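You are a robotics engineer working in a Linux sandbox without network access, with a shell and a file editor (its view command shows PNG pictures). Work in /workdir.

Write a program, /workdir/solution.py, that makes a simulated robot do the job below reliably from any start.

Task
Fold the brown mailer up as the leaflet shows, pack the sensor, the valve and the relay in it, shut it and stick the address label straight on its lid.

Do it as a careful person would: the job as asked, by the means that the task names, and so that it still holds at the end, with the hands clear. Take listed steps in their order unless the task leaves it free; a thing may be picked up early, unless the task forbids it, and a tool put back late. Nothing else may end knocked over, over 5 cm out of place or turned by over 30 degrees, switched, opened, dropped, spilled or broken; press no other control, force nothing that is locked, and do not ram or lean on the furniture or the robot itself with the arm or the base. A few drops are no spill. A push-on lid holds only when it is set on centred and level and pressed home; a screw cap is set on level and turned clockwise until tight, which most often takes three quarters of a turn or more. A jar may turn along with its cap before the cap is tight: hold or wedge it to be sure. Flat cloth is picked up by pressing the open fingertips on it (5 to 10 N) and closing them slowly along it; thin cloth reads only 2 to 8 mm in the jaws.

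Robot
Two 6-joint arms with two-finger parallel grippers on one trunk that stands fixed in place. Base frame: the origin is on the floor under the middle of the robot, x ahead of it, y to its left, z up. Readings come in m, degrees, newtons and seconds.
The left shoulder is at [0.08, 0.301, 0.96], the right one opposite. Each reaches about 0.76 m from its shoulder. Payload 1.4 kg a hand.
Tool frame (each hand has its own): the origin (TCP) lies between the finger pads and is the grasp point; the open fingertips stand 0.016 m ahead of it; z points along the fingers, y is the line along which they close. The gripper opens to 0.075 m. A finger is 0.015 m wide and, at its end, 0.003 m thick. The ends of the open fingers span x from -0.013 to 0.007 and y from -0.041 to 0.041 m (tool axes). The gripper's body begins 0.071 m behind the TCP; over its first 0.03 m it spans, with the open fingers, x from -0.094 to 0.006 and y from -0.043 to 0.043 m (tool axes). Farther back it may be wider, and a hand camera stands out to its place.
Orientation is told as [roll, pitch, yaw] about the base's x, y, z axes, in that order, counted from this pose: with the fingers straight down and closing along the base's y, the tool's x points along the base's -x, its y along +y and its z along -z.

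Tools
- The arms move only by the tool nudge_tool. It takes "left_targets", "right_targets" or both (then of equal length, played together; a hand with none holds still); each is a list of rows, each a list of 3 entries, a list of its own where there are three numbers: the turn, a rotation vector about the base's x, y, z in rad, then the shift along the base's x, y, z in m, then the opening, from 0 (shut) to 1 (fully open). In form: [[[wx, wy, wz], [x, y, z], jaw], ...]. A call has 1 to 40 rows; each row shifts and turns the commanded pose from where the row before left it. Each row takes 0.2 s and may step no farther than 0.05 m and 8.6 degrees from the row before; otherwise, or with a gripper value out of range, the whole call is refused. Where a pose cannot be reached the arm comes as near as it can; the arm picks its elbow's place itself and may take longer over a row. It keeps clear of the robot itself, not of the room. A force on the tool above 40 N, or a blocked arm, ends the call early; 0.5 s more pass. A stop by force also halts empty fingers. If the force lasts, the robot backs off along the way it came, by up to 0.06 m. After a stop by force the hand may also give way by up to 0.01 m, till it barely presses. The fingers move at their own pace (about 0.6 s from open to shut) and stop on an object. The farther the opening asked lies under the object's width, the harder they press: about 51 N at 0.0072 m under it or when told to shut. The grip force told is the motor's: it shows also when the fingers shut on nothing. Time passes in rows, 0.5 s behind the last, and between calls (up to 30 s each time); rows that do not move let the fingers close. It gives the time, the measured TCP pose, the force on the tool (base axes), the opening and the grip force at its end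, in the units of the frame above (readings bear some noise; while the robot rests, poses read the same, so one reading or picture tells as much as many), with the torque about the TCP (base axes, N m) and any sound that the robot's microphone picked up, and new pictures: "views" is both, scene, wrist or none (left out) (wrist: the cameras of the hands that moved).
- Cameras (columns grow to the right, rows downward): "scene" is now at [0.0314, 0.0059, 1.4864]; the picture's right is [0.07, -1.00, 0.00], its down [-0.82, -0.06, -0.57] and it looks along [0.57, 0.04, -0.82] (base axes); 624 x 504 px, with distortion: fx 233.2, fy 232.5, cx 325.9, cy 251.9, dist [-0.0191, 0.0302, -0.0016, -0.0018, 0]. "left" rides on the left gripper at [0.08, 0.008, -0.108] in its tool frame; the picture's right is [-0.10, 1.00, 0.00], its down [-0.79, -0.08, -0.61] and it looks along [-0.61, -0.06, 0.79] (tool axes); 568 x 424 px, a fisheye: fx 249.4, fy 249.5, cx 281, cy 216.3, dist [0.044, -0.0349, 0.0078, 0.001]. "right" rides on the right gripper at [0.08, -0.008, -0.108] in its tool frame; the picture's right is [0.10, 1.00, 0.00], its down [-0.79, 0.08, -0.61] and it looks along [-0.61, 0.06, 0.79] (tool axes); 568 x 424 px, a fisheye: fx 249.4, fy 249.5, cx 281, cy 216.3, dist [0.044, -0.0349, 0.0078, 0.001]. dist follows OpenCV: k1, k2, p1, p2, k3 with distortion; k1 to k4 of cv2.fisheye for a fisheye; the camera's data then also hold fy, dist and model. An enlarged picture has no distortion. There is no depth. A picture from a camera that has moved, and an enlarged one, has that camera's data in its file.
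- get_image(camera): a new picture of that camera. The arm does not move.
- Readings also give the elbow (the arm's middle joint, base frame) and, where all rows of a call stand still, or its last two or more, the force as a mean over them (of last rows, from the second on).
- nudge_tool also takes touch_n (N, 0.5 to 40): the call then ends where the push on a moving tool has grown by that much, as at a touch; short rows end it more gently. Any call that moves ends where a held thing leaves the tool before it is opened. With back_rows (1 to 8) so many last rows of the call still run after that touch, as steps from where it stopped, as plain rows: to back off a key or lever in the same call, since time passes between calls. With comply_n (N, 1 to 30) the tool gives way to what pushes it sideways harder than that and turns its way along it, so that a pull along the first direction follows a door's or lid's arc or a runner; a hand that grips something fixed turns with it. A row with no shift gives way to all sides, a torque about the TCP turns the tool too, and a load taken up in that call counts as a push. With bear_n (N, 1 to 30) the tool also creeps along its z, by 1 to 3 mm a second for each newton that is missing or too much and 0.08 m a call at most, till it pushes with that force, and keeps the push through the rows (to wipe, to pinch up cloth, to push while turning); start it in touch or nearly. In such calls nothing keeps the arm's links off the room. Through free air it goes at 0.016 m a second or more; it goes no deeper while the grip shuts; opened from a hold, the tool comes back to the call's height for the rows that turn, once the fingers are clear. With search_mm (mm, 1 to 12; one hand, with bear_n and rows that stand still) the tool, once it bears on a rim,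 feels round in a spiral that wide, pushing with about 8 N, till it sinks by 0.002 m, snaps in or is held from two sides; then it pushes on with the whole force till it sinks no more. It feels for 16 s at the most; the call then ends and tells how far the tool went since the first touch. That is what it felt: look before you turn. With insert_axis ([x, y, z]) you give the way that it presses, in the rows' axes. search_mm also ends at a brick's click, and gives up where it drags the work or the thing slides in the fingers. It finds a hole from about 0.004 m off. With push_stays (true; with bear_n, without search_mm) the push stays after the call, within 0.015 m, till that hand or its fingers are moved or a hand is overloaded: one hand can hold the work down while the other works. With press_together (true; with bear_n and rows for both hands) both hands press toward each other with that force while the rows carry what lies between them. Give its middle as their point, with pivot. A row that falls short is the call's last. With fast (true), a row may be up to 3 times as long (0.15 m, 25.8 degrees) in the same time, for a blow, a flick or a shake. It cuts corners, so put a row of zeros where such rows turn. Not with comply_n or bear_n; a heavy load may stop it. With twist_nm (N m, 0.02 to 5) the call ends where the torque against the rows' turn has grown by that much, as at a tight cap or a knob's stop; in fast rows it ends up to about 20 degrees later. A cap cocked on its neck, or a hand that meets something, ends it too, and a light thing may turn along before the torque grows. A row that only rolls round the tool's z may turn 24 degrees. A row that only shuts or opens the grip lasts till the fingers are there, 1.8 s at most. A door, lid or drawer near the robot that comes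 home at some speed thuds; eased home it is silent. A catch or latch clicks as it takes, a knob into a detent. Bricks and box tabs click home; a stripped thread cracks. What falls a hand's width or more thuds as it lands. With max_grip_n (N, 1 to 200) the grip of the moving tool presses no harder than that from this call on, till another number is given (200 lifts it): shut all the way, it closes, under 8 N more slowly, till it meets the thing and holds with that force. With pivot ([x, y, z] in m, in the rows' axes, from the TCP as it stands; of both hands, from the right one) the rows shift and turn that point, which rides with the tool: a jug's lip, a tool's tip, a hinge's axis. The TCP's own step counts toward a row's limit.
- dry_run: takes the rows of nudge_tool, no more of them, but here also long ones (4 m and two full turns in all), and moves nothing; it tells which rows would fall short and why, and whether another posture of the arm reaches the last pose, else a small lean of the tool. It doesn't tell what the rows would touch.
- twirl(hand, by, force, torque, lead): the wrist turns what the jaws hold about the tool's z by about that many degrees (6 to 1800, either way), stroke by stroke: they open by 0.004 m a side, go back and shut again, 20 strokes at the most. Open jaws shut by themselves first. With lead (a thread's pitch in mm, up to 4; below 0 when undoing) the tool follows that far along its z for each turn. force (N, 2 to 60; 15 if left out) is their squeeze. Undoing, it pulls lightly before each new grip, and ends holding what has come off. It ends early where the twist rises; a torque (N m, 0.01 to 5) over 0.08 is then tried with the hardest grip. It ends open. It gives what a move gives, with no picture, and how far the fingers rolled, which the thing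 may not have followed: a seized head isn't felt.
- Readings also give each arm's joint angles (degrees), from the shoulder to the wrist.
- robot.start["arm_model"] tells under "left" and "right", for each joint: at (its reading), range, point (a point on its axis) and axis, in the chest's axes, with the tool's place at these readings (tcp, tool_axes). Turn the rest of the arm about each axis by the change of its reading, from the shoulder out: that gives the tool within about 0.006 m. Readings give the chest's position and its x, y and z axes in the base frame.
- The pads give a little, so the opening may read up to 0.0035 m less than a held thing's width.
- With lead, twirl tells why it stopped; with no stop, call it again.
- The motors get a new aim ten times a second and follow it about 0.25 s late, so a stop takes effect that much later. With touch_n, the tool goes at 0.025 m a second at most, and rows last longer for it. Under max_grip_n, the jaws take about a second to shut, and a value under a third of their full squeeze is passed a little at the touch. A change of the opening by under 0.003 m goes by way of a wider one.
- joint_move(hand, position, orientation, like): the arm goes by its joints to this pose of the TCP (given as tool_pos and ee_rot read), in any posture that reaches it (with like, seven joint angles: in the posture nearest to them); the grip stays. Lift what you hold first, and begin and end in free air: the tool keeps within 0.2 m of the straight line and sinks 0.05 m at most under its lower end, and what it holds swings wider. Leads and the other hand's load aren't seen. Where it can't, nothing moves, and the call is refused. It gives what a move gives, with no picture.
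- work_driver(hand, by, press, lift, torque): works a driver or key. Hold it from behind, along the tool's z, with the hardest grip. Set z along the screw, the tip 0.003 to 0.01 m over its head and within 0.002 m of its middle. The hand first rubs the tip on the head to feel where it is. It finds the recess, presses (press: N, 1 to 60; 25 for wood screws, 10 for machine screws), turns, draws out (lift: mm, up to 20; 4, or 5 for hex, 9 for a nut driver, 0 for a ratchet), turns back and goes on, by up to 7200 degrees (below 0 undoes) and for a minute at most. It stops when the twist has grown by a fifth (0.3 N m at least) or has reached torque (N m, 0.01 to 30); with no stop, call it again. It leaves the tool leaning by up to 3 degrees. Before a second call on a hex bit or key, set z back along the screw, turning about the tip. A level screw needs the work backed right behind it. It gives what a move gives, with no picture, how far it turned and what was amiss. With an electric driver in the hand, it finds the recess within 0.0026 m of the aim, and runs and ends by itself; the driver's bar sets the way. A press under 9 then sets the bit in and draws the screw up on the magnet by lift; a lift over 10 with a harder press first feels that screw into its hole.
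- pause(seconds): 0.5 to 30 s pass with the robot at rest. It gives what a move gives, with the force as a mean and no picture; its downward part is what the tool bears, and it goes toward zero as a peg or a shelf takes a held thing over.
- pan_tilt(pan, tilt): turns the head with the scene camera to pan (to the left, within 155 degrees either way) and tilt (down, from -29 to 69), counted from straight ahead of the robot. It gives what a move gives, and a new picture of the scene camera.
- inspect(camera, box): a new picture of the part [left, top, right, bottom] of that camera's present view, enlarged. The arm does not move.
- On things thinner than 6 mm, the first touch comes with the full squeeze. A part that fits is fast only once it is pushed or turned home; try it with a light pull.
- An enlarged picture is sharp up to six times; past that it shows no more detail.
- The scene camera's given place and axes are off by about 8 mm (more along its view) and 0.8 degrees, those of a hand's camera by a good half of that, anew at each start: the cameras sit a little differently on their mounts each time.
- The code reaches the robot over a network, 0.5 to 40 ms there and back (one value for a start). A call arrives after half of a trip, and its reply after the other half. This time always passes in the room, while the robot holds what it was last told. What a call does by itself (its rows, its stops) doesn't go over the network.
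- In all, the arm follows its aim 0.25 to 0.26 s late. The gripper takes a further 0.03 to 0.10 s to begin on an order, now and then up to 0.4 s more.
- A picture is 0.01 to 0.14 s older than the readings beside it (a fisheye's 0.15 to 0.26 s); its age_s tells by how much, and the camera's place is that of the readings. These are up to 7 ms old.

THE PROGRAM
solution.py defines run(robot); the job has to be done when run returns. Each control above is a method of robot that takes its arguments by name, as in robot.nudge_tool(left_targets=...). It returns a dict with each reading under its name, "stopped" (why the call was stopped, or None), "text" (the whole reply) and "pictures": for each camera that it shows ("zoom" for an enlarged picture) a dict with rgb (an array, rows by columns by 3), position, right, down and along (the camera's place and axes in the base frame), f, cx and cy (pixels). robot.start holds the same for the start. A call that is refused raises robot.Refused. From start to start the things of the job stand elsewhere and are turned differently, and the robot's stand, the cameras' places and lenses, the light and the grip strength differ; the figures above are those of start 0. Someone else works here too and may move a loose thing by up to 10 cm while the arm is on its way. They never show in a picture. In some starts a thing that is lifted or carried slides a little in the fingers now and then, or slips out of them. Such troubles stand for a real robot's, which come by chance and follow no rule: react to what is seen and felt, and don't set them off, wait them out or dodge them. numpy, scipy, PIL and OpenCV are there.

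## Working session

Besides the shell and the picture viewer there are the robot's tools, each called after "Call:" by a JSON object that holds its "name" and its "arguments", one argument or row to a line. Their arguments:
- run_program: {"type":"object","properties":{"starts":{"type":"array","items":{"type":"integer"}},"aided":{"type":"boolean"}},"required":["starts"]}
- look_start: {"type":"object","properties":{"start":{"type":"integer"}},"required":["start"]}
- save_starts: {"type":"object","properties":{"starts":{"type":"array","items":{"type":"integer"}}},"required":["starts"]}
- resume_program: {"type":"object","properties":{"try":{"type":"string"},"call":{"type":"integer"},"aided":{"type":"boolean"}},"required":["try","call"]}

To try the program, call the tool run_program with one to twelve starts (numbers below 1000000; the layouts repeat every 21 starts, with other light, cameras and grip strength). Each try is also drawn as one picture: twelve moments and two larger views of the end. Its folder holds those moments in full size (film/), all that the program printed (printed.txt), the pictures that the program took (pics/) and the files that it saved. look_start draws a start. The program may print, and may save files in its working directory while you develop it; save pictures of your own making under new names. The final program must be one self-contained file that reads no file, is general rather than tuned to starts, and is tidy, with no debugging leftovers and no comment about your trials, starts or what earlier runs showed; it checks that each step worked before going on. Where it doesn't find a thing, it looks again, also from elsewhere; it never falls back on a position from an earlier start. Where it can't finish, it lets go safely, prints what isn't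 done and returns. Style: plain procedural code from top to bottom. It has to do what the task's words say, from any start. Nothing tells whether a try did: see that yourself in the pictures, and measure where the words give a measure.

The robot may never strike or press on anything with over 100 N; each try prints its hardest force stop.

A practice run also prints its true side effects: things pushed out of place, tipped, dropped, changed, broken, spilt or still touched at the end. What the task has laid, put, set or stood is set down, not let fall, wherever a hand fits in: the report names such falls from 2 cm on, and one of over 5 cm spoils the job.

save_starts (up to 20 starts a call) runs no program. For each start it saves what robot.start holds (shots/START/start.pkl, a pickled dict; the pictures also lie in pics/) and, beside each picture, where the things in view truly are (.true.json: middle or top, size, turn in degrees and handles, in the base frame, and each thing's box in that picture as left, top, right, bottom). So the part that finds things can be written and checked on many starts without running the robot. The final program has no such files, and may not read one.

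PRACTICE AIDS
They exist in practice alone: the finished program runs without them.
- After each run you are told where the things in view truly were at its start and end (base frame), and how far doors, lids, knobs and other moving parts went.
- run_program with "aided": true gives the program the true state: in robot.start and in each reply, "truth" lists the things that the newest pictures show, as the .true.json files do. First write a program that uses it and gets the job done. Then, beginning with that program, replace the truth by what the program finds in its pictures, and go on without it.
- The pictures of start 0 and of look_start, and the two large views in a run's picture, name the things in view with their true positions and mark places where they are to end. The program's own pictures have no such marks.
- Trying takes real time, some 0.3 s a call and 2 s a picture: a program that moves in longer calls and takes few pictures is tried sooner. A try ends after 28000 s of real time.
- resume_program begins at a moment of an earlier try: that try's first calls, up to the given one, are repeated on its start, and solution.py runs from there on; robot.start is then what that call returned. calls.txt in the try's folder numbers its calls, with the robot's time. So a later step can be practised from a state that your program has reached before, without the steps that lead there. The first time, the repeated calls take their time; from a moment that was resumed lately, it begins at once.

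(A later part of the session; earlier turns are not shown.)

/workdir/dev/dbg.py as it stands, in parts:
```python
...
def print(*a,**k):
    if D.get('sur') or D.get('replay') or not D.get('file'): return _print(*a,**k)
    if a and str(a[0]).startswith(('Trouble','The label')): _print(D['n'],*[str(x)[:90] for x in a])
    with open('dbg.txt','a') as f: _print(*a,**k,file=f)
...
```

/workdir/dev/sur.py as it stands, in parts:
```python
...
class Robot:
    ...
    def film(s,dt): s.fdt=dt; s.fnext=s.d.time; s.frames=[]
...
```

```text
truly, parts that move: brown mailer left inner wall turns from 90 (shut) to 0 (open) degrees: 0 at the start, 0 to 111.6 on the way, 91.2 at the end; brown mailer left wall top turns from 90 (shut) to 0 (open) degrees: 0 at the start, 0 to 90.2 on the way, 88.2 at the end; brown mailer left outer wall turns from 90 (shut) to 0 (open) degrees: -0 at the start, -0 to 90.4 on the way, 89.5 at the end; brown mailer left back ear turns from 90 (shut) to 0 (open) degrees: 0 at the start, 0 to 172 on the way, 89.5 at the end; brown mailer left front ear turns from 90 (shut) to 0 (open) degrees: -0 at the start, -78.8 to 172 on the way, 89.5 at the end; brown mailer right inner wall turns from 90 (shut) to 0 (open) degrees: 0 at the start, 0 to 103.1 on the way, 90.7 at the end; brown mailer left lid wing turns from 90 (shut) to 0 (open) degrees: 0 at the start, 0 to 172 on the way, 91.5 at the end; brown mailer right wall top turns from 90 (shut) to 0 (open) degrees: 0 at the start, 0 to 98.7 on the way, 88.6 at the end
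Trouble: a wing does not stay square to the lid
The label lies 3 mm and 1.0 degrees off its place.
The mailer is folded, packed, shut and labelled.

start 260: the program ran to its end; ended at 937 s after 487 calls; force stops 0; side effects: none; picture: runs/079_start260/film.png
truly, at the start (base frame, m): brown mailer middle [0.453, -0.067, 0.741], turned -68.0 degrees; sensor middle [0.482, 0.248, 0.748], turned 136.0 degrees; brown mailer inside top [0.457, -0.065, 0.743], turned -68.0 degrees; valve middle [0.578, 0.277, 0.749], turned -152.0 degrees; relay middle [0.592, 0.194, 0.75], turned 34.0 degrees; address label middle [0.413, -0.461, 0.815], turned -59.0 degrees; brown mailer front wall middle [0.369, -0.101, 0.741], turned to 0.0 degrees (shut 90.0, open 0.0); brown mailer left front ear middle [0.326, 0.007, 0.741], turned to -0.0 degrees (shut 90.0, open 0.0); brown mailer right front ear middle [0.414, -0.208, 0.741], turned to -0.0 degrees (shut 90.0, open 0.0); brown mailer left outer wall middle [0.406, 0.05, 0.741], turned to -0.0 degrees (shut 90.0, open 0.0); brown mailer right outer wall middle [0.501, -0.183, 0.741], turned to -0.0 degrees (shut 90.0, open 0.0); brown mailer left wall top middle [0.392, 0.083, 0.741], turned to 0.0 degrees (shut 90.0, open 0.0); brown mailer right wall top middle [0.514, -0.217, 0.741], turned to 0.0 degrees (shut 90.0, open 0.0); brown mailer back wall middle [0.538, -0.032, 0.741], turned to -0.0 degrees (shut 90.0, open 0.0); brown mailer left inner wall middle [0.379, 0.116, 0.741], turned to 0.0 degrees (shut 90.0, open 0.0); brown mailer right inner wall middle [0.528, -0.249, 0.741], turned to 0.0 degrees (shut 90.0, open 0.0)
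truly, at the end (base frame, m): brown mailer middle [0.406, -0.015, 0.741], turned -94.0 degrees; address label middle [0.411, -0.037, 0.806], turned -92.0 degrees; label feeder middle [0.445, -0.442, 0.777], turned -59.0 degrees; brown mailer right wall top middle [0.399, -0.105, 0.807], turned to 88.5 degrees (shut 90.0, open 0.0); brown mailer right front ear middle [0.366, -0.103, 0.773], turned to 89.5 degrees (shut 90.0, open 0.0); brown mailer right outer wall middle [0.399, -0.108, 0.774], turned to 89.6 degrees (shut 90.0, open 0.0); brown mailer right inner wall middle [0.4, -0.101, 0.775], turned to 90.8 degrees (shut 90.0, open 0.0); brown mailer right lid wing middle [0.409, -0.097, 0.78], turned to 91.4 degrees (shut 90.0, open 0.0); brown mailer right back ear middle [0.435, -0.108, 0.775], turned to 89.5 degrees (shut 90.0, open 0.0); brown mailer left wall top middle [0.413, 0.075, 0.807], turned to 87.7 degrees (shut 90.0, open 0.0); brown mailer left front ear middle [0.38, 0.077, 0.773], turned to 89.5 degrees (shut 90.0, open 0.0); brown mailer left outer wall middle [0.413, 0.078, 0.774], turned to 89.6 degrees (shut 90.0, open 0.0); brown mailer left inner wall middle [0.413, 0.071, 0.775], turned to 91.7 degrees (shut 90.0, open 0.0); brown mailer left lid wing middle [0.421, 0.066, 0.78], turned to 89.6 degrees (shut 90.0, open 0.0); brown mailer left back ear middle [0.449, 0.072, 0.775], turned to 89.6 degrees (shut 90.0, open 0.0); brown mailer front wall middle [0.347, -0.011, 0.774], turned to 89.2 degrees (shut 90.0, open 0.0)
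truly, parts that move: brown mailer front wall turns from 90 (shut) to 0 (open) degrees: 0 at the start, 0 to 161.6 on the way, 89.2 at the end; brown mailer left front ear turns from 90 (shut) to 0 (open) degrees: -0 at the start, -78.5 to 172 on the way, 89.5 at the end; brown mailer right front ear turns from 90 (shut) to 0 (open) degrees: -0 at the start, -78.5 to 172 on the way, 89.5 at the end; brown mailer left outer wall turns from 90 (shut) to 0 (open) degrees: -0 at the start, -0 to 90.4 on the way, 89.6 at the end; brown mailer right outer wall turns from 90 (shut) to 0 (open) degrees: -0 at the start, -0 to 90.4 on the way, 89.6 at the end; brown mailer left wall top turns from 90 (shut) to 0 (open) degrees: 0 at the start, 0 to 98.3 on the way, 87.7 at the end; brown mailer right wall top turns from 90 (shut) to 0 (open) degrees: 0 at the start, 0 to 89.4 on the way, 88.5 at the end; brown mailer back wall turns from 90 (shut) to 0 (open) degrees: -0 at the start, -0.2 to 91.2 on the way, 84.2 at the end
The label lies 3 mm and 2.5 degrees off its place.
The mailer is folded, packed, shut and labelled.

start 263: the program ran to its end; ended at 937 s after 493 calls; force stops 0; side effects: none; picture: runs/079_start263/film.png
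truly, at the start (base frame, m): brown mailer middle [0.368, -0.007, 0.741], turned -88.0 degrees; sensor middle [0.412, 0.376, 0.748], turned -161.0 degrees; brown mailer inside top [0.372, -0.007, 0.743], turned -88.0 degrees; valve middle [0.42, 0.253, 0.749], turned 160.0 degrees; relay middle [0.67, 0.129, 0.75], turned -123.0 degrees; address label middle [0.506, -0.389, 0.815], turned -113.0 degrees; brown mailer left inner wall middle [0.36, 0.19, 0.741], turned to 0.0 degrees (shut 90.0, open 0.0); brown mailer left wall top middle [0.361, 0.154, 0.741], turned to 0.0 degrees (shut 90.0, open 0.0); brown mailer left outer wall middle [0.363, 0.118, 0.741], turned to -0.0 degrees (shut 90.0, open 0.0); brown mailer left front ear middle [0.273, 0.105, 0.741], turned to -0.0 degrees (shut 90.0, open 0.0); brown mailer front wall middle [0.277, -0.011, 0.741], turned to 0.0 degrees (shut 90.0, open 0.0); brown mailer right front ear middle [0.283, -0.127, 0.741], turned to -0.0 degrees (shut 90.0, open 0.0); brown mailer left back ear middle [0.454, 0.113, 0.741], turned to 0.0 degrees (shut 90.0, open 0.0); brown mailer right outer wall middle [0.374, -0.133, 0.741], turned to -0.0 degrees (shut 90.0, open 0.0); brown mailer right wall top middle [0.375, -0.169, 0.741], turned to 0.0 degrees (shut 90.0, open 0.0); brown mailer right inner wall middle [0.377, -0.204, 0.741], turned to 0.0 degrees (shut 90.0, open 0.0)
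truly, at the end (base frame, m): brown mailer middle [0.417, -0.017, 0.741], turned -93.0 degrees; address label middle [0.418, -0.036, 0.806], turned -93.0 degrees; label feeder middle [0.54, -0.404, 0.777], turned -114.0 degrees; brown mailer right wall top middle [0.412, -0.107, 0.807], turned to 88.1 degrees (shut 90.0, open 0.0); brown mailer right front ear middle [0.378, -0.105, 0.773], turned to 89.5 degrees (shut 90.0, open 0.0); brown mailer right outer wall middle [0.411, -0.11, 0.774], turned to 89.6 degrees (shut 90.0, open 0.0); brown mailer right inner wall middle [0.412, -0.103, 0.775], turned to 91.3 degrees (shut 90.0, open 0.0); brown mailer right lid wing middle [0.417, -0.098, 0.78], turned to 91.3 degrees (shut 90.0, open 0.0); brown mailer right back ear middle [0.445, -0.109, 0.774], turned to 89.5 degrees (shut 90.0, open 0.0); brown mailer left wall top middle [0.422, 0.073, 0.807], turned to 88.1 degrees (shut 90.0, open 0.0); brown mailer left front ear middle [0.389, 0.075, 0.773], turned to 89.5 degrees (shut 90.0, open 0.0); brown mailer left outer wall middle [0.422, 0.076, 0.774], turned to 89.6 degrees (shut 90.0, open 0.0); brown mailer left inner wall middle [0.422, 0.069, 0.775], turned to 91.3 degrees (shut 90.0, open 0.0); brown mailer left lid wing middle [0.426, 0.064, 0.78], turned to 91.0 degrees (shut 90.0, open 0.0); brown mailer left back ear middle [0.456, 0.071, 0.774], turned to 89.6 degrees (shut 90.0, open 0.0); brown mailer front wall middle [0.357, -0.013, 0.774], turned to 88.9 degrees (shut 90.0, open 0.0)
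truly, parts that move: brown mailer left inner wall turns from 90 (shut) to 0 (open) degrees: 0 at the start, 0 to 110.4 on the way, 91.3 at the end; brown mailer left wall top turns from 90 (shut) to 0 (open) degrees: 0 at the start, 0 to 99 on the way, 88.1 at the end; brown mailer left outer wall turns from 90 (shut) to 0 (open) degrees: -0 at the start, -0 to 90.4 on the way, 89.6 at the end; brown mailer left front ear turns from 90 (shut) to 0 (open) degrees: -0 at the start, -78.9 to 172 on the way, 89.5 at the end; brown mailer front wall turns from 90 (shut) to 0 (open) degrees: 0 at the start, 0 to 161.7 on the way, 88.9 at the end; brown mailer right front ear turns from 90 (shut) to 0 (open) degrees: -0 at the start, -78.9 to 172 on the way, 89.5 at the end; brown mailer left back ear turns from 90 (shut) to 0 (open) degrees: 0 at the start, 0 to 172 on the way, 89.6 at the end; brown mailer right outer wall turns from 90 (shut) to 0 (open) degrees: -0 at the start, -0 to 90.4 on the way, 89.6 at the end
The label lies 1 mm and 0.6 degrees off its place.
The mailer is folded, packed, shut and labelled.

start 264: the program ran to its end; ended at 916 s after 484 calls; force stops 0; side effects: none; picture: runs/079_start264/film.png
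truly, at the start (base frame, m): brown mailer middle [0.434, -0.038, 0.741], turned -122.0 degrees; sensor middle [0.343, 0.166, 0.748], turned 138.0 degrees; brown mailer inside top [0.438, -0.04, 0.743], turned -122.0 degrees; valve middle [0.352, 0.286, 0.749], turned 103.0 degrees; relay middle [0.612, 0.298, 0.75], turned 16.0 degrees; address label middle [0.389, -0.476, 0.815], turned -60.0 degrees; brown mailer right front ear middle [0.296, -0.089, 0.741], turned to -0.0 degrees (shut 90.0, open 0.0); brown mailer right outer wall middle [0.368, -0.145, 0.741], turned to -0.0 degrees (shut 90.0, open 0.0); brown mailer right wall top middle [0.349, -0.175, 0.741], turned to 0.0 degrees (shut 90.0, open 0.0); brown mailer front wall middle [0.357, 0.01, 0.741], turned to 0.0 degrees (shut 90.0, open 0.0); brown mailer left front ear middle [0.419, 0.108, 0.741], turned to -0.0 degrees (shut 90.0, open 0.0); brown mailer right inner wall middle [0.33, -0.205, 0.741], turned to 0.0 degrees (shut 90.0, open 0.0); brown mailer right back ear middle [0.449, -0.184, 0.741], turned to 0.0 degrees (shut 90.0, open 0.0); brown mailer back wall middle [0.512, -0.086, 0.741], turned to -0.0 degrees (shut 90.0, open 0.0); brown mailer left outer wall middle [0.501, 0.069, 0.741], turned to -0.0 degrees (shut 90.0, open 0.0); brown mailer left wall top middle [0.52, 0.099, 0.741], turned to 0.0 degrees (shut 90.0, open 0.0)
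truly, at the end (base frame, m): brown mailer middle [0.411, -0.02, 0.741], turned -91.0 degrees; address label middle [0.417, -0.037, 0.805], turned -90.0 degrees; label feeder middle [0.422, -0.458, 0.777], turned -60.0 degrees; brown mailer right wall top middle [0.411, -0.11, 0.807], turned to 87.9 degrees (shut 90.0, open 0.0); brown mailer right front ear middle [0.375, -0.109, 0.775], turned to 89.5 degrees (shut 90.0, open 0.0); brown mailer right outer wall middle [0.411, -0.113, 0.774], turned to 89.5 degrees (shut 90.0, open 0.0); brown mailer left wall top middle [0.412, 0.071, 0.807], turned to 87.3 degrees (shut 90.0, open 0.0); brown mailer right inner wall middle [0.411, -0.106, 0.775], turned to 91.5 degrees (shut 90.0, open 0.0); brown mailer left front ear middle [0.377, 0.071, 0.775], turned to 89.5 degrees (shut 90.0, open 0.0); brown mailer right lid wing middle [0.419, -0.1, 0.78], turned to 93.0 degrees (shut 90.0, open 0.0); brown mailer left outer wall middle [0.412, 0.074, 0.774], turned to 89.5 degrees (shut 90.0, open 0.0); brown mailer right back ear middle [0.447, -0.11, 0.775], turned to 89.5 degrees (shut 90.0, open 0.0); brown mailer left inner wall middle [0.412, 0.067, 0.775], turned to 92.1 degrees (shut 90.0, open 0.0); brown mailer left lid wing middle [0.421, 0.062, 0.78], turned to 91.9 degrees (shut 90.0, open 0.0); brown mailer left back ear middle [0.448, 0.07, 0.775], turned to 89.5 degrees (shut 90.0, open 0.0); brown mailer front wall middle [0.35, -0.019, 0.774], turned to 85.6 degrees (shut 90.0, open 0.0)
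truly, parts that move: brown mailer right front ear turns from 90 (shut) to 0 (open) degrees: -0 at the start, -76.5 to 172 on the way, 89.5 at the end; brown mailer right outer wall turns from 90 (shut) to 0 (open) degrees: -0 at the start, -0 to 90.5 on the way, 89.5 at the end; brown mailer right wall top turns from 90 (shut) to 0 (open) degrees: 0 at the start, 0 to 91.1 on the way, 87.9 at the end; brown mailer front wall turns from 90 (shut) to 0 (open) degrees: 0 at the start, 0 to 161.2 on the way, 85.6 at the end; brown mailer left front ear turns from 90 (shut) to 0 (open) degrees: -0 at the start, -76.5 to 172 on the way, 89.5 at the end; brown mailer right inner wall turns from 90 (shut) to 0 (open) degrees: 0 at the start, 0 to 114.4 on the way, 91.5 at the end; brown mailer right back ear turns from 90 (shut) to 0 (open) degrees: 0 at the start, 0 to 172 on the way, 89.5 at the end; brown mailer back wall turns from 90 (shut) to 0 (open) degrees: -0 at the start, -0.2 to 91.2 on the way, 84 at the end
The label lies 2 mm and 0.7 degrees off its place.
The mailer is folded, packed, shut and labelled.

start 267: the program ran to its end; ended at 968 s after 503 calls; force stops 0; side effects: none; picture: runs/079_start267/film.png
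truly, at the start (base frame, m): brown mailer middle [0.411, -0.156, 0.741], turned -68.0 degrees; sensor middle [0.393, 0.136, 0.748], turned 171.0 degrees; brown mailer inside top [0.414, -0.154, 0.743], turned -68.0 degrees; valve middle [0.575, 0.208, 0.749], turned 137.0 degrees; relay middle [0.764, 0.19, 0.75], turned 121.0 degrees; address label middle [0.589, -0.462, 0.815], turned -63.0 degrees; brown mailer front wall middle [0.326, -0.189, 0.741], turned to 0.0 degrees (shut 90.0, open 0.0); brown mailer right front ear middle [0.369, -0.297, 0.741], turned to -0.0 degrees (shut 90.0, open 0.0); brown mailer right outer wall middle [0.457, -0.273, 0.741], turned to -0.0 degrees (shut 90.0, open 0.0); brown mailer left front ear middle [0.284, -0.081, 0.741], turned to -0.0 degrees (shut 90.0, open 0.0); brown mailer right wall top middle [0.47, -0.306, 0.741], turned to 0.0 degrees (shut 90.0, open 0.0); brown mailer left outer wall middle [0.364, -0.038, 0.741], turned to -0.0 degrees (shut 90.0, open 0.0); brown mailer back wall middle [0.496, -0.122, 0.741], turned to -0.0 degrees (shut 90.0, open 0.0); brown mailer right inner wall middle [0.483, -0.339, 0.741], turned to 0.0 degrees (shut 90.0, open 0.0); brown mailer right back ear middle [0.537, -0.231, 0.741], turned to 0.0 degrees (shut 90.0, open 0.0); brown mailer left wall top middle [0.351, -0.005, 0.741], turned to 0.0 degrees (shut 90.0, open 0.0)
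truly, at the end (base frame, m): brown mailer middle [0.412, -0.022, 0.741], turned -89.0 degrees; address label middle [0.417, -0.042, 0.806], turned -88.0 degrees; brown mailer right wall top middle [0.413, -0.112, 0.807], turned to 88.3 degrees (shut 90.0, open 0.0); brown mailer right front ear middle [0.38, -0.113, 0.773], turned to 89.5 degrees (shut 90.0, open 0.0); brown mailer right outer wall middle [0.413, -0.116, 0.774], turned to 89.6 degrees (shut 90.0, open 0.0); brown mailer right inner wall middle [0.413, -0.109, 0.775], turned to 91.0 degrees (shut 90.0, open 0.0); brown mailer right lid wing middle [0.42, -0.103, 0.78], turned to 92.0 degrees (shut 90.0, open 0.0); brown mailer right back ear middle [0.448, -0.112, 0.775], turned to 89.5 degrees (shut 90.0, open 0.0); brown mailer left wall top middle [0.411, 0.068, 0.807], turned to 87.6 degrees (shut 90.0, open 0.0); brown mailer left front ear middle [0.378, 0.068, 0.773], turned to 89.5 degrees (shut 90.0, open 0.0); brown mailer left outer wall middle [0.411, 0.071, 0.774], turned to 89.6 degrees (shut 90.0, open 0.0); label feeder middle [0.622, -0.444, 0.777], turned -63.0 degrees; brown mailer left inner wall middle [0.411, 0.064, 0.775], turned to 91.8 degrees (shut 90.0, open 0.0); brown mailer left lid wing middle [0.418, 0.06, 0.78], turned to 90.1 degrees (shut 90.0, open 0.0); brown mailer left back ear middle [0.446, 0.068, 0.775], turned to 89.7 degrees (shut 90.0, open 0.0); brown mailer front wall middle [0.353, -0.023, 0.774], turned to 89.3 degrees (shut 90.0, open 0.0)
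truly, parts that move: brown mailer front wall turns from 90 (shut) to 0 (open) degrees: 0 at the start, 0 to 161.6 on the way, 89.3 at the end; brown mailer right front ear turns from 90 (shut) to 0 (open) degrees: -0 at the start, -78.8 to 172 on the way, 89.5 at the end; brown mailer right outer wall turns from 90 (shut) to 0 (open) degrees: -0 at the start, -0 to 90.4 on the way, 89.6 at the end; brown mailer left front ear turns from 90 (shut) to 0 (open) degrees: -0 at the start, -78.8 to 172 on the way, 89.5 at the end; brown mailer right wall top turns from 90 (shut) to 0 (open) degrees: 0 at the start, 0 to 90.9 on the way, 88.3 at the end; brown mailer left outer wall turns from 90 (shut) to 0 (open) degrees: -0 at the start, -0 to 90.4 on the way, 89.6 at the end; brown mailer back wall turns from 90 (shut) to 0 (open) degrees: -0 at the start, -0.2 to 91.2 on the way, 85.4 at the end; brown mailer right inner wall turns from 90 (shut) to 0 (open) degrees: 0 at the start, 0 to 106.4 on the way, 91 at the end
The label lies 2 mm and 1.0 degrees off its place.
The mailer is folded, packed, shut and labelled.

start 268: the program ran to its end; ended at 885 s after 458 calls; force stops 0; side effects: none; picture: runs/079_start268/film.png
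truly, at the start (base frame, m): brown mailer middle [0.309, 0.081, 0.741], turned -77.0 degrees; sensor middle [0.476, 0.338, 0.748], turned -85.0 degrees; brown mailer inside top [0.313, 0.082, 0.743], turned -77.0 degrees; valve middle [0.293, 0.368, 0.749], turned 66.0 degrees; relay middle [0.398, 0.353, 0.75], turned -64.0 degrees; address label middle [0.533, -0.23, 0.815], turned -115.0 degrees; brown mailer right front ear middle [0.249, -0.053, 0.741], turned to -0.0 degrees (shut 90.0, open 0.0); brown mailer right outer wall middle [0.339, -0.042, 0.741], turned to -0.0 degrees (shut 90.0, open 0.0); brown mailer front wall middle [0.221, 0.06, 0.741], turned to 0.0 degrees (shut 90.0, open 0.0); brown mailer right wall top middle [0.347, -0.076, 0.741], turned to 0.0 degrees (shut 90.0, open 0.0); brown mailer right inner wall middle [0.355, -0.111, 0.741], turned to 0.0 degrees (shut 90.0, open 0.0); brown mailer right back ear middle [0.424, -0.011, 0.741], turned to 0.0 degrees (shut 90.0, open 0.0); brown mailer back wall middle [0.398, 0.102, 0.741], turned to -0.0 degrees (shut 90.0, open 0.0); brown mailer left front ear middle [0.194, 0.173, 0.741], turned to -0.0 degrees (shut 90.0, open 0.0); brown mailer left outer wall middle [0.28, 0.204, 0.741], turned to -0.0 degrees (shut 90.0, open 0.0); brown mailer right lid wing middle [0.511, 0.02, 0.741], turned to 0.0 degrees (shut 90.0, open 0.0)
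truly, at the end (base frame, m): brown mailer middle [0.409, -0.008, 0.741], turned -90.0 degrees; address label middle [0.415, -0.023, 0.806], turned -89.0 degrees; brown mailer right wall top middle [0.409, -0.098, 0.807], turned to 86.7 degrees (shut 90.0, open 0.0); brown mailer right front ear middle [0.373, -0.098, 0.775], turned to 89.5 degrees (shut 90.0, open 0.0); brown mailer left wall top middle [0.409, 0.082, 0.807], turned to 87.6 degrees (shut 90.0, open 0.0); brown mailer left front ear middle [0.374, 0.082, 0.775], turned to 89.5 degrees (shut 90.0, open 0.0); brown mailer right outer wall middle [0.409, -0.101, 0.774], turned to 89.5 degrees (shut 90.0, open 0.0); brown mailer left outer wall middle [0.409, 0.086, 0.774], turned to 89.5 degrees (shut 90.0, open 0.0); label feeder middle [0.567, -0.246, 0.777], turned -115.0 degrees; brown mailer right inner wall middle [0.409, -0.094, 0.775], turned to 92.7 degrees (shut 90.0, open 0.0); brown mailer left inner wall middle [0.409, 0.079, 0.775], turned to 91.8 degrees (shut 90.0, open 0.0); brown mailer right lid wing middle [0.416, -0.09, 0.78], turned to 90.8 degrees (shut 90.0, open 0.0); brown mailer left lid wing middle [0.417, 0.074, 0.78], turned to 91.3 degrees (shut 90.0, open 0.0); brown mailer right back ear middle [0.444, -0.098, 0.775], turned to 89.5 degrees (shut 90.0, open 0.0); brown mailer left back ear middle [0.445, 0.082, 0.775], turned to 89.5 degrees (shut 90.0, open 0.0); brown mailer front wall middle [0.347, -0.008, 0.774], turned to 84.2 degrees (shut 90.0, open 0.0)
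truly, parts that move: brown mailer right front ear turns from 90 (shut) to 0 (open) degrees: -0 at the start, -78.9 to 172 on the way, 89.5 at the end; brown mailer right outer wall turns from 90 (shut) to 0 (open) degrees: -0 at the start, -0 to 90.4 on the way, 89.5 at the end; brown mailer front wall turns from 90 (shut) to 0 (open) degrees: 0 at the start, 0 to 161.9 on the way, 84.2 at the end; brown mailer right wall top turns from 90 (shut) to 0 (open) degrees: 0 at the start, 0 to 98.4 on the way, 86.7 at the end; brown mailer right inner wall turns from 90 (shut) to 0 (open) degrees: 0 at the start, 0 to 109.3 on the way, 92.7 at the end; brown mailer right back ear turns from 90 (shut) to 0 (open) degrees: 0 at the start, 0 to 172 on the way, 89.5 at the end; brown mailer back wall turns from 90 (shut) to 0 (open) degrees: -0 at the start, -0.1 to 91.2 on the way, 85.4 at the end; brown mailer left front ear turns from 90 (shut) to 0 (open) degrees: -0 at the start, -78.9 to 172 on the way, 89.5 at the end
The label lies 3 mm and 0.6 degrees off its place.
The mailer is folded, packed, shut and labelled.

start 269: the program ran to its end; ended at 933 s after 490 calls; force stops 0; side effects: none; picture: runs/079_start269/film.png
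truly, at the start (base frame, m): brown mailer middle [0.429, -0.166, 0.741], turned -92.0 degrees; sensor middle [0.44, 0.187, 0.748], turned -90.0 degrees; brown mailer inside top [0.433, -0.166, 0.743], turned -92.0 degrees; valve middle [0.559, 0.115, 0.749], turned 114.0 degrees; relay middle [0.601, 0.203, 0.75], turned 156.0 degrees; address label middle [0.492, -0.49, 0.815], turned -105.0 degrees; brown mailer right front ear middle [0.335, -0.278, 0.741], turned to -0.0 degrees (shut 90.0, open 0.0); brown mailer front wall middle [0.338, -0.162, 0.741], turned to 0.0 degrees (shut 90.0, open 0.0); brown mailer right outer wall middle [0.424, -0.292, 0.741], turned to -0.0 degrees (shut 90.0, open 0.0); brown mailer right wall top middle [0.423, -0.327, 0.741], turned to 0.0 degrees (shut 90.0, open 0.0); brown mailer right inner wall middle [0.422, -0.363, 0.741], turned to 0.0 degrees (shut 90.0, open 0.0); brown mailer right back ear middle [0.515, -0.285, 0.741], turned to 0.0 degrees (shut 90.0, open 0.0); brown mailer back wall middle [0.521, -0.169, 0.741], turned to -0.0 degrees (shut 90.0, open 0.0); brown mailer left front ear middle [0.344, -0.046, 0.741], turned to -0.0 degrees (shut 90.0, open 0.0); brown mailer left outer wall middle [0.434, -0.04, 0.741], turned to -0.0 degrees (shut 90.0, open 0.0); brown mailer left back ear middle [0.524, -0.053, 0.741], turned to 0.0 degrees (shut 90.0, open 0.0)
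truly, at the end (base frame, m): brown mailer middle [0.409, -0.02, 0.741], turned -89.0 degrees; address label middle [0.407, -0.039, 0.806], turned -90.0 degrees; label feeder middle [0.529, -0.5, 0.777], turned -105.0 degrees; brown mailer right wall top middle [0.41, -0.11, 0.807], turned to 87.6 degrees (shut 90.0, open 0.0); brown mailer right front ear middle [0.375, -0.11, 0.774], turned to 89.5 degrees (shut 90.0, open 0.0); brown mailer right outer wall middle [0.41, -0.113, 0.774], turned to 89.6 degrees (shut 90.0, open 0.0); brown mailer right inner wall middle [0.41, -0.106, 0.775], turned to 91.8 degrees (shut 90.0, open 0.0); brown mailer right lid wing middle [0.413, -0.101, 0.78], turned to 90.9 degrees (shut 90.0, open 0.0); brown mailer left wall top middle [0.408, 0.07, 0.807], turned to 87.5 degrees (shut 90.0, open 0.0); brown mailer left front ear middle [0.374, 0.07, 0.774], turned to 89.5 degrees (shut 90.0, open 0.0); brown mailer left outer wall middle [0.408, 0.074, 0.774], turned to 89.6 degrees (shut 90.0, open 0.0); brown mailer left inner wall middle [0.408, 0.067, 0.775], turned to 91.9 degrees (shut 90.0, open 0.0); brown mailer left lid wing middle [0.411, 0.062, 0.78], turned to 90.6 degrees (shut 90.0, open 0.0); brown mailer front wall middle [0.348, -0.02, 0.774], turned to 87.0 degrees (shut 90.0, open 0.0); brown mailer tuck flap middle [0.354, -0.02, 0.773], turned to 85.9 degrees (shut 90.0, open 0.0); brown mailer lid middle [0.412, -0.02, 0.804], turned to 93.5 degrees (shut 90.0, open 0.0)
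truly, parts that move: brown mailer right front ear turns from 90 (shut) to 0 (open) degrees: -0 at the start, -76.9 to 172 on the way, 89.5 at the end; brown mailer front wall turns from 90 (shut) to 0 (open) degrees: 0 at the start, 0 to 161.3 on the way, 87 at the end; brown mailer right outer wall turns from 90 (shut) to 0 (open) degrees: -0 at the start, -0 to 90.4 on the way, 89.6 at the end; brown mailer right wall top turns from 90 (shut) to 0 (open) degrees: 0 at the start, 0 to 90.5 on the way, 87.6 at the end; brown mailer right inner wall turns from 90 (shut) to 0 (open) degrees: 0 at the start, 0 to 108.1 on the way, 91.8 at the end; brown mailer right back ear turns from 90 (shut) to 0 (open) degrees: 0 at the start, 0 to 172 on the way, 89.5 at the end; brown mailer back wall turns from 90 (shut) to 0 (open) degrees: -0 at the start, -0.2 to 91.2 on the way, 88.8 at the end; brown mailer left front ear turns from 90 (shut) to 0 (open) degrees: -0 at the start, -76.9 to 172 on the way, 89.5 at the end
The label lies 3 mm and 0.3 degrees off its place.
The mailer is folded, packed, shut and labelled.

start 271: the program ran to its end; ended at 1015 s after 540 calls; force stops 0; side effects: none; picture: runs/079_start271/film.png
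truly, at the start (base frame, m): brown mailer middle [0.46, -0.156, 0.741], turned -88.0 degrees; sensor middle [0.573, 0.171, 0.748], turned 71.0 degrees; brown mailer inside top [0.464, -0.156, 0.743], turned -88.0 degrees; valve middle [0.648, 0.069, 0.749], turned -2.0 degrees; relay middle [0.541, 0.284, 0.75], turned 4.0 degrees; address label middle [0.656, -0.424, 0.815], turned -116.0 degrees; brown mailer front wall middle [0.369, -0.158, 0.741], turned to 0.0 degrees (shut 90.0, open 0.0); brown mailer left front ear middle [0.366, -0.042, 0.741], turned to -0.0 degrees (shut 90.0, open 0.0); brown mailer right front ear middle [0.373, -0.275, 0.741], turned to -0.0 degrees (shut 90.0, open 0.0); brown mailer left outer wall middle [0.456, -0.03, 0.741], turned to -0.0 degrees (shut 90.0, open 0.0); brown mailer right outer wall middle [0.464, -0.282, 0.741], turned to -0.0 degrees (shut 90.0, open 0.0); brown mailer left wall top middle [0.455, 0.006, 0.741], turned to 0.0 degrees (shut 90.0, open 0.0); brown mailer right wall top middle [0.465, -0.317, 0.741], turned to 0.0 degrees (shut 90.0, open 0.0); brown mailer left inner wall middle [0.454, 0.041, 0.741], turned to 0.0 degrees (shut 90.0, open 0.0); brown mailer right inner wall middle [0.466, -0.353, 0.741], turned to 0.0 degrees (shut 90.0, open 0.0); brown mailer back wall middle [0.551, -0.153, 0.741], turned to -0.0 degrees (shut 90.0, open 0.0)
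truly, at the end (base frame, m): brown mailer middle [0.412, -0.017, 0.741], turned -92.0 degrees; address label middle [0.416, -0.038, 0.806], turned -92.0 degrees; brown mailer right wall top middle [0.408, -0.108, 0.807], turned to 88.3 degrees (shut 90.0, open 0.0); brown mailer right front ear middle [0.372, -0.106, 0.775], turned to 89.5 degrees (shut 90.0, open 0.0); brown mailer right outer wall middle [0.408, -0.111, 0.774], turned to 89.5 degrees (shut 90.0, open 0.0); brown mailer right inner wall middle [0.408, -0.104, 0.775], turned to 91.1 degrees (shut 90.0, open 0.0); brown mailer right lid wing middle [0.417, -0.099, 0.78], turned to 90.7 degrees (shut 90.0, open 0.0); brown mailer right back ear middle [0.444, -0.109, 0.775], turned to 89.5 degrees (shut 90.0, open 0.0); brown mailer left wall top middle [0.416, 0.073, 0.807], turned to 87.7 degrees (shut 90.0, open 0.0); brown mailer left front ear middle [0.38, 0.074, 0.775], turned to 89.5 degrees (shut 90.0, open 0.0); brown mailer left outer wall middle [0.416, 0.076, 0.774], turned to 89.5 degrees (shut 90.0, open 0.0); brown mailer left inner wall middle [0.416, 0.069, 0.775], turned to 91.7 degrees (shut 90.0, open 0.0); brown mailer left lid wing middle [0.424, 0.064, 0.78], turned to 90.9 degrees (shut 90.0, open 0.0); brown mailer left back ear middle [0.452, 0.071, 0.775], turned to 89.5 degrees (shut 90.0, open 0.0); brown mailer front wall middle [0.35, -0.015, 0.774], turned to 84.3 degrees (shut 90.0, open 0.0); brown mailer tuck flap middle [0.36, -0.015, 0.773], turned to 80.7 degrees (shut 90.0, open 0.0)
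truly, parts that move: brown mailer front wall turns from 90 (shut) to 0 (open) degrees: 0 at the start, 0 to 161.4 on the way, 84.3 at the end; brown mailer left front ear turns from 90 (shut) to 0 (open) degrees: -0 at the start, -77.5 to 172 on the way, 89.5 at the end; brown mailer right front ear turns from 90 (shut) to 0 (open) degrees: -0 at the start, -77.5 to 172 on the way, 89.5 at the end; brown mailer left outer wall turns from 90 (shut) to 0 (open) degrees: -0 at the start, -0 to 90.4 on the way, 89.5 at the end; brown mailer right outer wall turns from 90 (shut) to 0 (open) degrees: -0 at the start, -0 to 90.4 on the way, 89.5 at the end; brown mailer left wall top turns from 90 (shut) to 0 (open) degrees: 0 at the start, 0 to 98.9 on the way, 87.7 at the end; brown mailer right wall top turns from 90 (shut) to 0 (open) degrees: 0 at the start, 0 to 91.1 on the way, 88.3 at the end; brown mailer left inner wall turns from 90 (shut) to 0 (open) degrees: 0 at the start, 0 to 110.4 on the way, 91.7 at the end
The label lies 3 mm and 0.4 degrees off its place.
The mailer is folded, packed, shut and labelled.

start 272: the program ran to its end; ended at 933 s after 494 calls; force stops 0; side effects: none; picture: runs/079_start272/film.png
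truly, at the start (base frame, m): brown mailer middle [0.443, 0.078, 0.741], turned -99.0 degrees; sensor middle [0.377, 0.333, 0.748], turned 36.0 degrees; brown mailer inside top [0.447, 0.077, 0.743], turned -99.0 degrees; valve middle [0.493, 0.398, 0.749], turned 166.0 degrees; relay middle [0.555, 0.332, 0.75], turned -152.0 degrees; address label middle [0.535, -0.276, 0.815], turned -124.0 degrees; brown mailer right front ear middle [0.335, -0.022, 0.741], turned to -0.0 degrees (shut 90.0, open 0.0); brown mailer left front ear middle [0.373, 0.208, 0.741], turned to -0.0 degrees (shut 90.0, open 0.0); brown mailer front wall middle [0.353, 0.093, 0.741], turned to 0.0 degrees (shut 90.0, open 0.0); brown mailer right outer wall middle [0.422, -0.046, 0.741], turned to -0.0 degrees (shut 90.0, open 0.0); brown mailer right wall top middle [0.417, -0.082, 0.741], turned to 0.0 degrees (shut 90.0, open 0.0); brown mailer left inner wall middle [0.475, 0.273, 0.741], turned to 0.0 degrees (shut 90.0, open 0.0); brown mailer left wall top middle [0.469, 0.238, 0.741], turned to 0.0 degrees (shut 90.0, open 0.0); brown mailer right inner wall middle [0.411, -0.116, 0.741], turned to 0.0 degrees (shut 90.0, open 0.0); brown mailer left outer wall middle [0.464, 0.202, 0.741], turned to -0.0 degrees (shut 90.0, open 0.0); brown mailer right back ear middle [0.513, -0.051, 0.741], turned to 0.0 degrees (shut 90.0, open 0.0)
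truly, at the end (base frame, m): brown mailer middle [0.409, -0.016, 0.741], turned -93.0 degrees; address label middle [0.411, -0.038, 0.806], turned -93.0 degrees; brown mailer right wall top middle [0.403, -0.106, 0.807], turned to 87.3 degrees (shut 90.0, open 0.0); brown mailer right front ear middle [0.367, -0.104, 0.775], turned to 89.5 degrees (shut 90.0, open 0.0); label feeder middle [0.567, -0.297, 0.777], turned -124.0 degrees; brown mailer right outer wall middle [0.403, -0.109, 0.774], turned to 89.5 degrees (shut 90.0, open 0.0); brown mailer right inner wall middle [0.403, -0.102, 0.775], turned to 92.1 degrees (shut 90.0, open 0.0); brown mailer right lid wing middle [0.411, -0.098, 0.78], turned to 91.0 degrees (shut 90.0, open 0.0); brown mailer right back ear middle [0.439, -0.108, 0.775], turned to 89.5 degrees (shut 90.0, open 0.0); brown mailer left wall top middle [0.414, 0.074, 0.807], turned to 85.7 degrees (shut 90.0, open 0.0); brown mailer left front ear middle [0.378, 0.076, 0.775], turned to 89.5 degrees (shut 90.0, open 0.0); brown mailer left outer wall middle [0.414, 0.078, 0.774], turned to 89.5 degrees (shut 90.0, open 0.0); brown mailer left inner wall middle [0.414, 0.071, 0.775], turned to 93.7 degrees (shut 90.0, open 0.0); brown mailer left lid wing middle [0.421, 0.066, 0.78], turned to 89.1 degrees (shut 90.0, open 0.0); brown mailer left back ear middle [0.449, 0.072, 0.775], turned to 89.5 degrees (shut 90.0, open 0.0); brown mailer front wall middle [0.346, -0.012, 0.774], turned to 84.1 degrees (shut 90.0, open 0.0)
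truly, parts that move: brown mailer right front ear turns from 90 (shut) to 0 (open) degrees: -0 at the start, -78.8 to 172 on the way, 89.5 at the end; brown mailer left front ear turns from 90 (shut) to 0 (open) degrees: -0 at the start, -78.8 to 172 on the way, 89.5 at the end; brown mailer front wall turns from 90 (shut) to 0 (open) degrees: 0 at the start, 0 to 161.8 on the way, 84.1 at the end; brown mailer right outer wall turns from 90 (shut) to 0 (open) degrees: -0 at the start, -0 to 90.4 on the way, 89.5 at the end; brown mailer right wall top turns from 90 (shut) to 0 (open) degrees: 0 at the start, 0 to 98.2 on the way, 87.3 at the end; brown mailer left inner wall turns from 90 (shut) to 0 (open) degrees: 0 at the start, 0 to 110.2 on the way, 93.7 at the end; brown mailer left wall top turns from 90 (shut) to 0 (open) degrees: 0 at the start, 0 to 89 on the way, 85.7 at the end; brown mailer right inner wall turns from 90 (shut) to 0 (open) degrees: 0 at the start, 0 to 112.3 on the way, 92.1 at the end
The label lies 4 mm and 0.0 degrees off its place.
The mailer is folded, packed, shut and labelled.

start 254: the program ran to its end; ended at 959 s after 506 calls; force stops 0; side effects: none; picture: runs/079_start254/film.png
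truly, at the start (base frame, m): brown mailer middle [0.354, 0.08, 0.741], turned -106.0 degrees; sensor middle [0.54, 0.234, 0.748], turned 23.0 degrees; brown mailer inside top [0.358, 0.079, 0.743], turned -106.0 degrees; valve middle [0.318, 0.438, 0.749], turned -50.0 degrees; relay middle [0.483, 0.371, 0.75], turned -16.0 degrees; address label middle [0.435, -0.265, 0.815], turned -116.0 degrees; brown mailer right front ear middle [0.235, -0.007, 0.741], turned to -0.0 degrees (shut 90.0, open 0.0); brown mailer right outer wall middle [0.319, -0.041, 0.741], turned to -0.0 degrees (shut 90.0, open 0.0); brown mailer right wall top middle [0.31, -0.075, 0.741], turned to 0.0 degrees (shut 90.0, open 0.0); brown mailer right inner wall middle [0.3, -0.109, 0.741], turned to 0.0 degrees (shut 90.0, open 0.0); brown mailer front wall middle [0.267, 0.105, 0.741], turned to 0.0 degrees (shut 90.0, open 0.0); brown mailer right back ear middle [0.409, -0.056, 0.741], turned to 0.0 degrees (shut 90.0, open 0.0); brown mailer back wall middle [0.442, 0.055, 0.741], turned to -0.0 degrees (shut 90.0, open 0.0); brown mailer left front ear middle [0.3, 0.217, 0.741], turned to -0.0 degrees (shut 90.0, open 0.0); brown mailer right lid wing middle [0.5, -0.072, 0.741], turned to 0.0 degrees (shut 90.0, open 0.0); brown mailer left outer wall middle [0.389, 0.201, 0.741], turned to -0.0 degrees (shut 90.0, open 0.0)
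truly, at the end (base frame, m): brown mailer middle [0.417, 0.014, 0.741], turned -87.0 degrees; address label middle [0.419, 0.0, 0.805], turned -87.0 degrees; label feeder middle [0.469, -0.281, 0.777], turned -116.0 degrees; brown mailer left wall top middle [0.412, 0.104, 0.807], turned to 87.1 degrees (shut 90.0, open 0.0); brown mailer left front ear middle [0.376, 0.103, 0.775], turned to 89.5 degrees (shut 90.0, open 0.0); brown mailer left outer wall middle [0.412, 0.108, 0.774], turned to 89.5 degrees (shut 90.0, open 0.0); brown mailer left inner wall middle [0.412, 0.101, 0.775], turned to 92.2 degrees (shut 90.0, open 0.0); brown mailer left lid wing middle [0.421, 0.096, 0.78], turned to 90.9 degrees (shut 90.0, open 0.0); brown mailer right front ear middle [0.385, -0.078, 0.775], turned to 89.5 degrees (shut 90.0, open 0.0); brown mailer right wall top middle [0.421, -0.076, 0.807], turned to 86.7 degrees (shut 90.0, open 0.0); brown mailer left back ear middle [0.448, 0.106, 0.775], turned to 89.5 degrees (shut 90.0, open 0.0); brown mailer right outer wall middle [0.421, -0.079, 0.774], turned to 89.5 degrees (shut 90.0, open 0.0); brown mailer right inner wall middle [0.421, -0.072, 0.775], turned to 92.7 degrees (shut 90.0, open 0.0); brown mailer right lid wing middle [0.429, -0.066, 0.78], turned to 92.8 degrees (shut 90.0, open 0.0); brown mailer right back ear middle [0.457, -0.074, 0.775], turned to 89.5 degrees (shut 90.0, open 0.0); brown mailer front wall middle [0.354, 0.011, 0.774], turned to 84.2 degrees (shut 90.0, open 0.0)
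truly, parts that move: brown mailer right front ear turns from 90 (shut) to 0 (open) degrees: -0 at the start, -78.8 to 172 on the way, 89.5 at the end; brown mailer right outer wall turns from 90 (shut) to 0 (open) degrees: -0 at the start, -0 to 90.5 on the way, 89.5 at the end; brown mailer right wall top turns from 90 (shut) to 0 (open) degrees: 0 at the start, 0 to 98.3 on the way, 86.7 at the end; brown mailer right inner wall turns from 90 (shut) to 0 (open) degrees: 0 at the start, 0 to 111.8 on the way, 92.7 at the end; brown mailer front wall turns from 90 (shut) to 0 (open) degrees: 0 at the start, 0 to 162 on the way, 84.2 at the end; brown mailer right back ear turns from 90 (shut) to 0 (open) degrees: 0 at the start, 0 to 172 on the way, 89.5 at the end; brown mailer back wall turns from 90 (shut) to 0 (open) degrees: -0 at the start, -1.7 to 91.2 on the way, 84.3 at the end; brown mailer left front ear turns from 90 (shut) to 0 (open) degrees: -0 at the start, -78.8 to 172 on the way, 89.5 at the end
The label lies 5 mm and 0.3 degrees off its place.
The mailer is folded, packed, shut and labelled.
```

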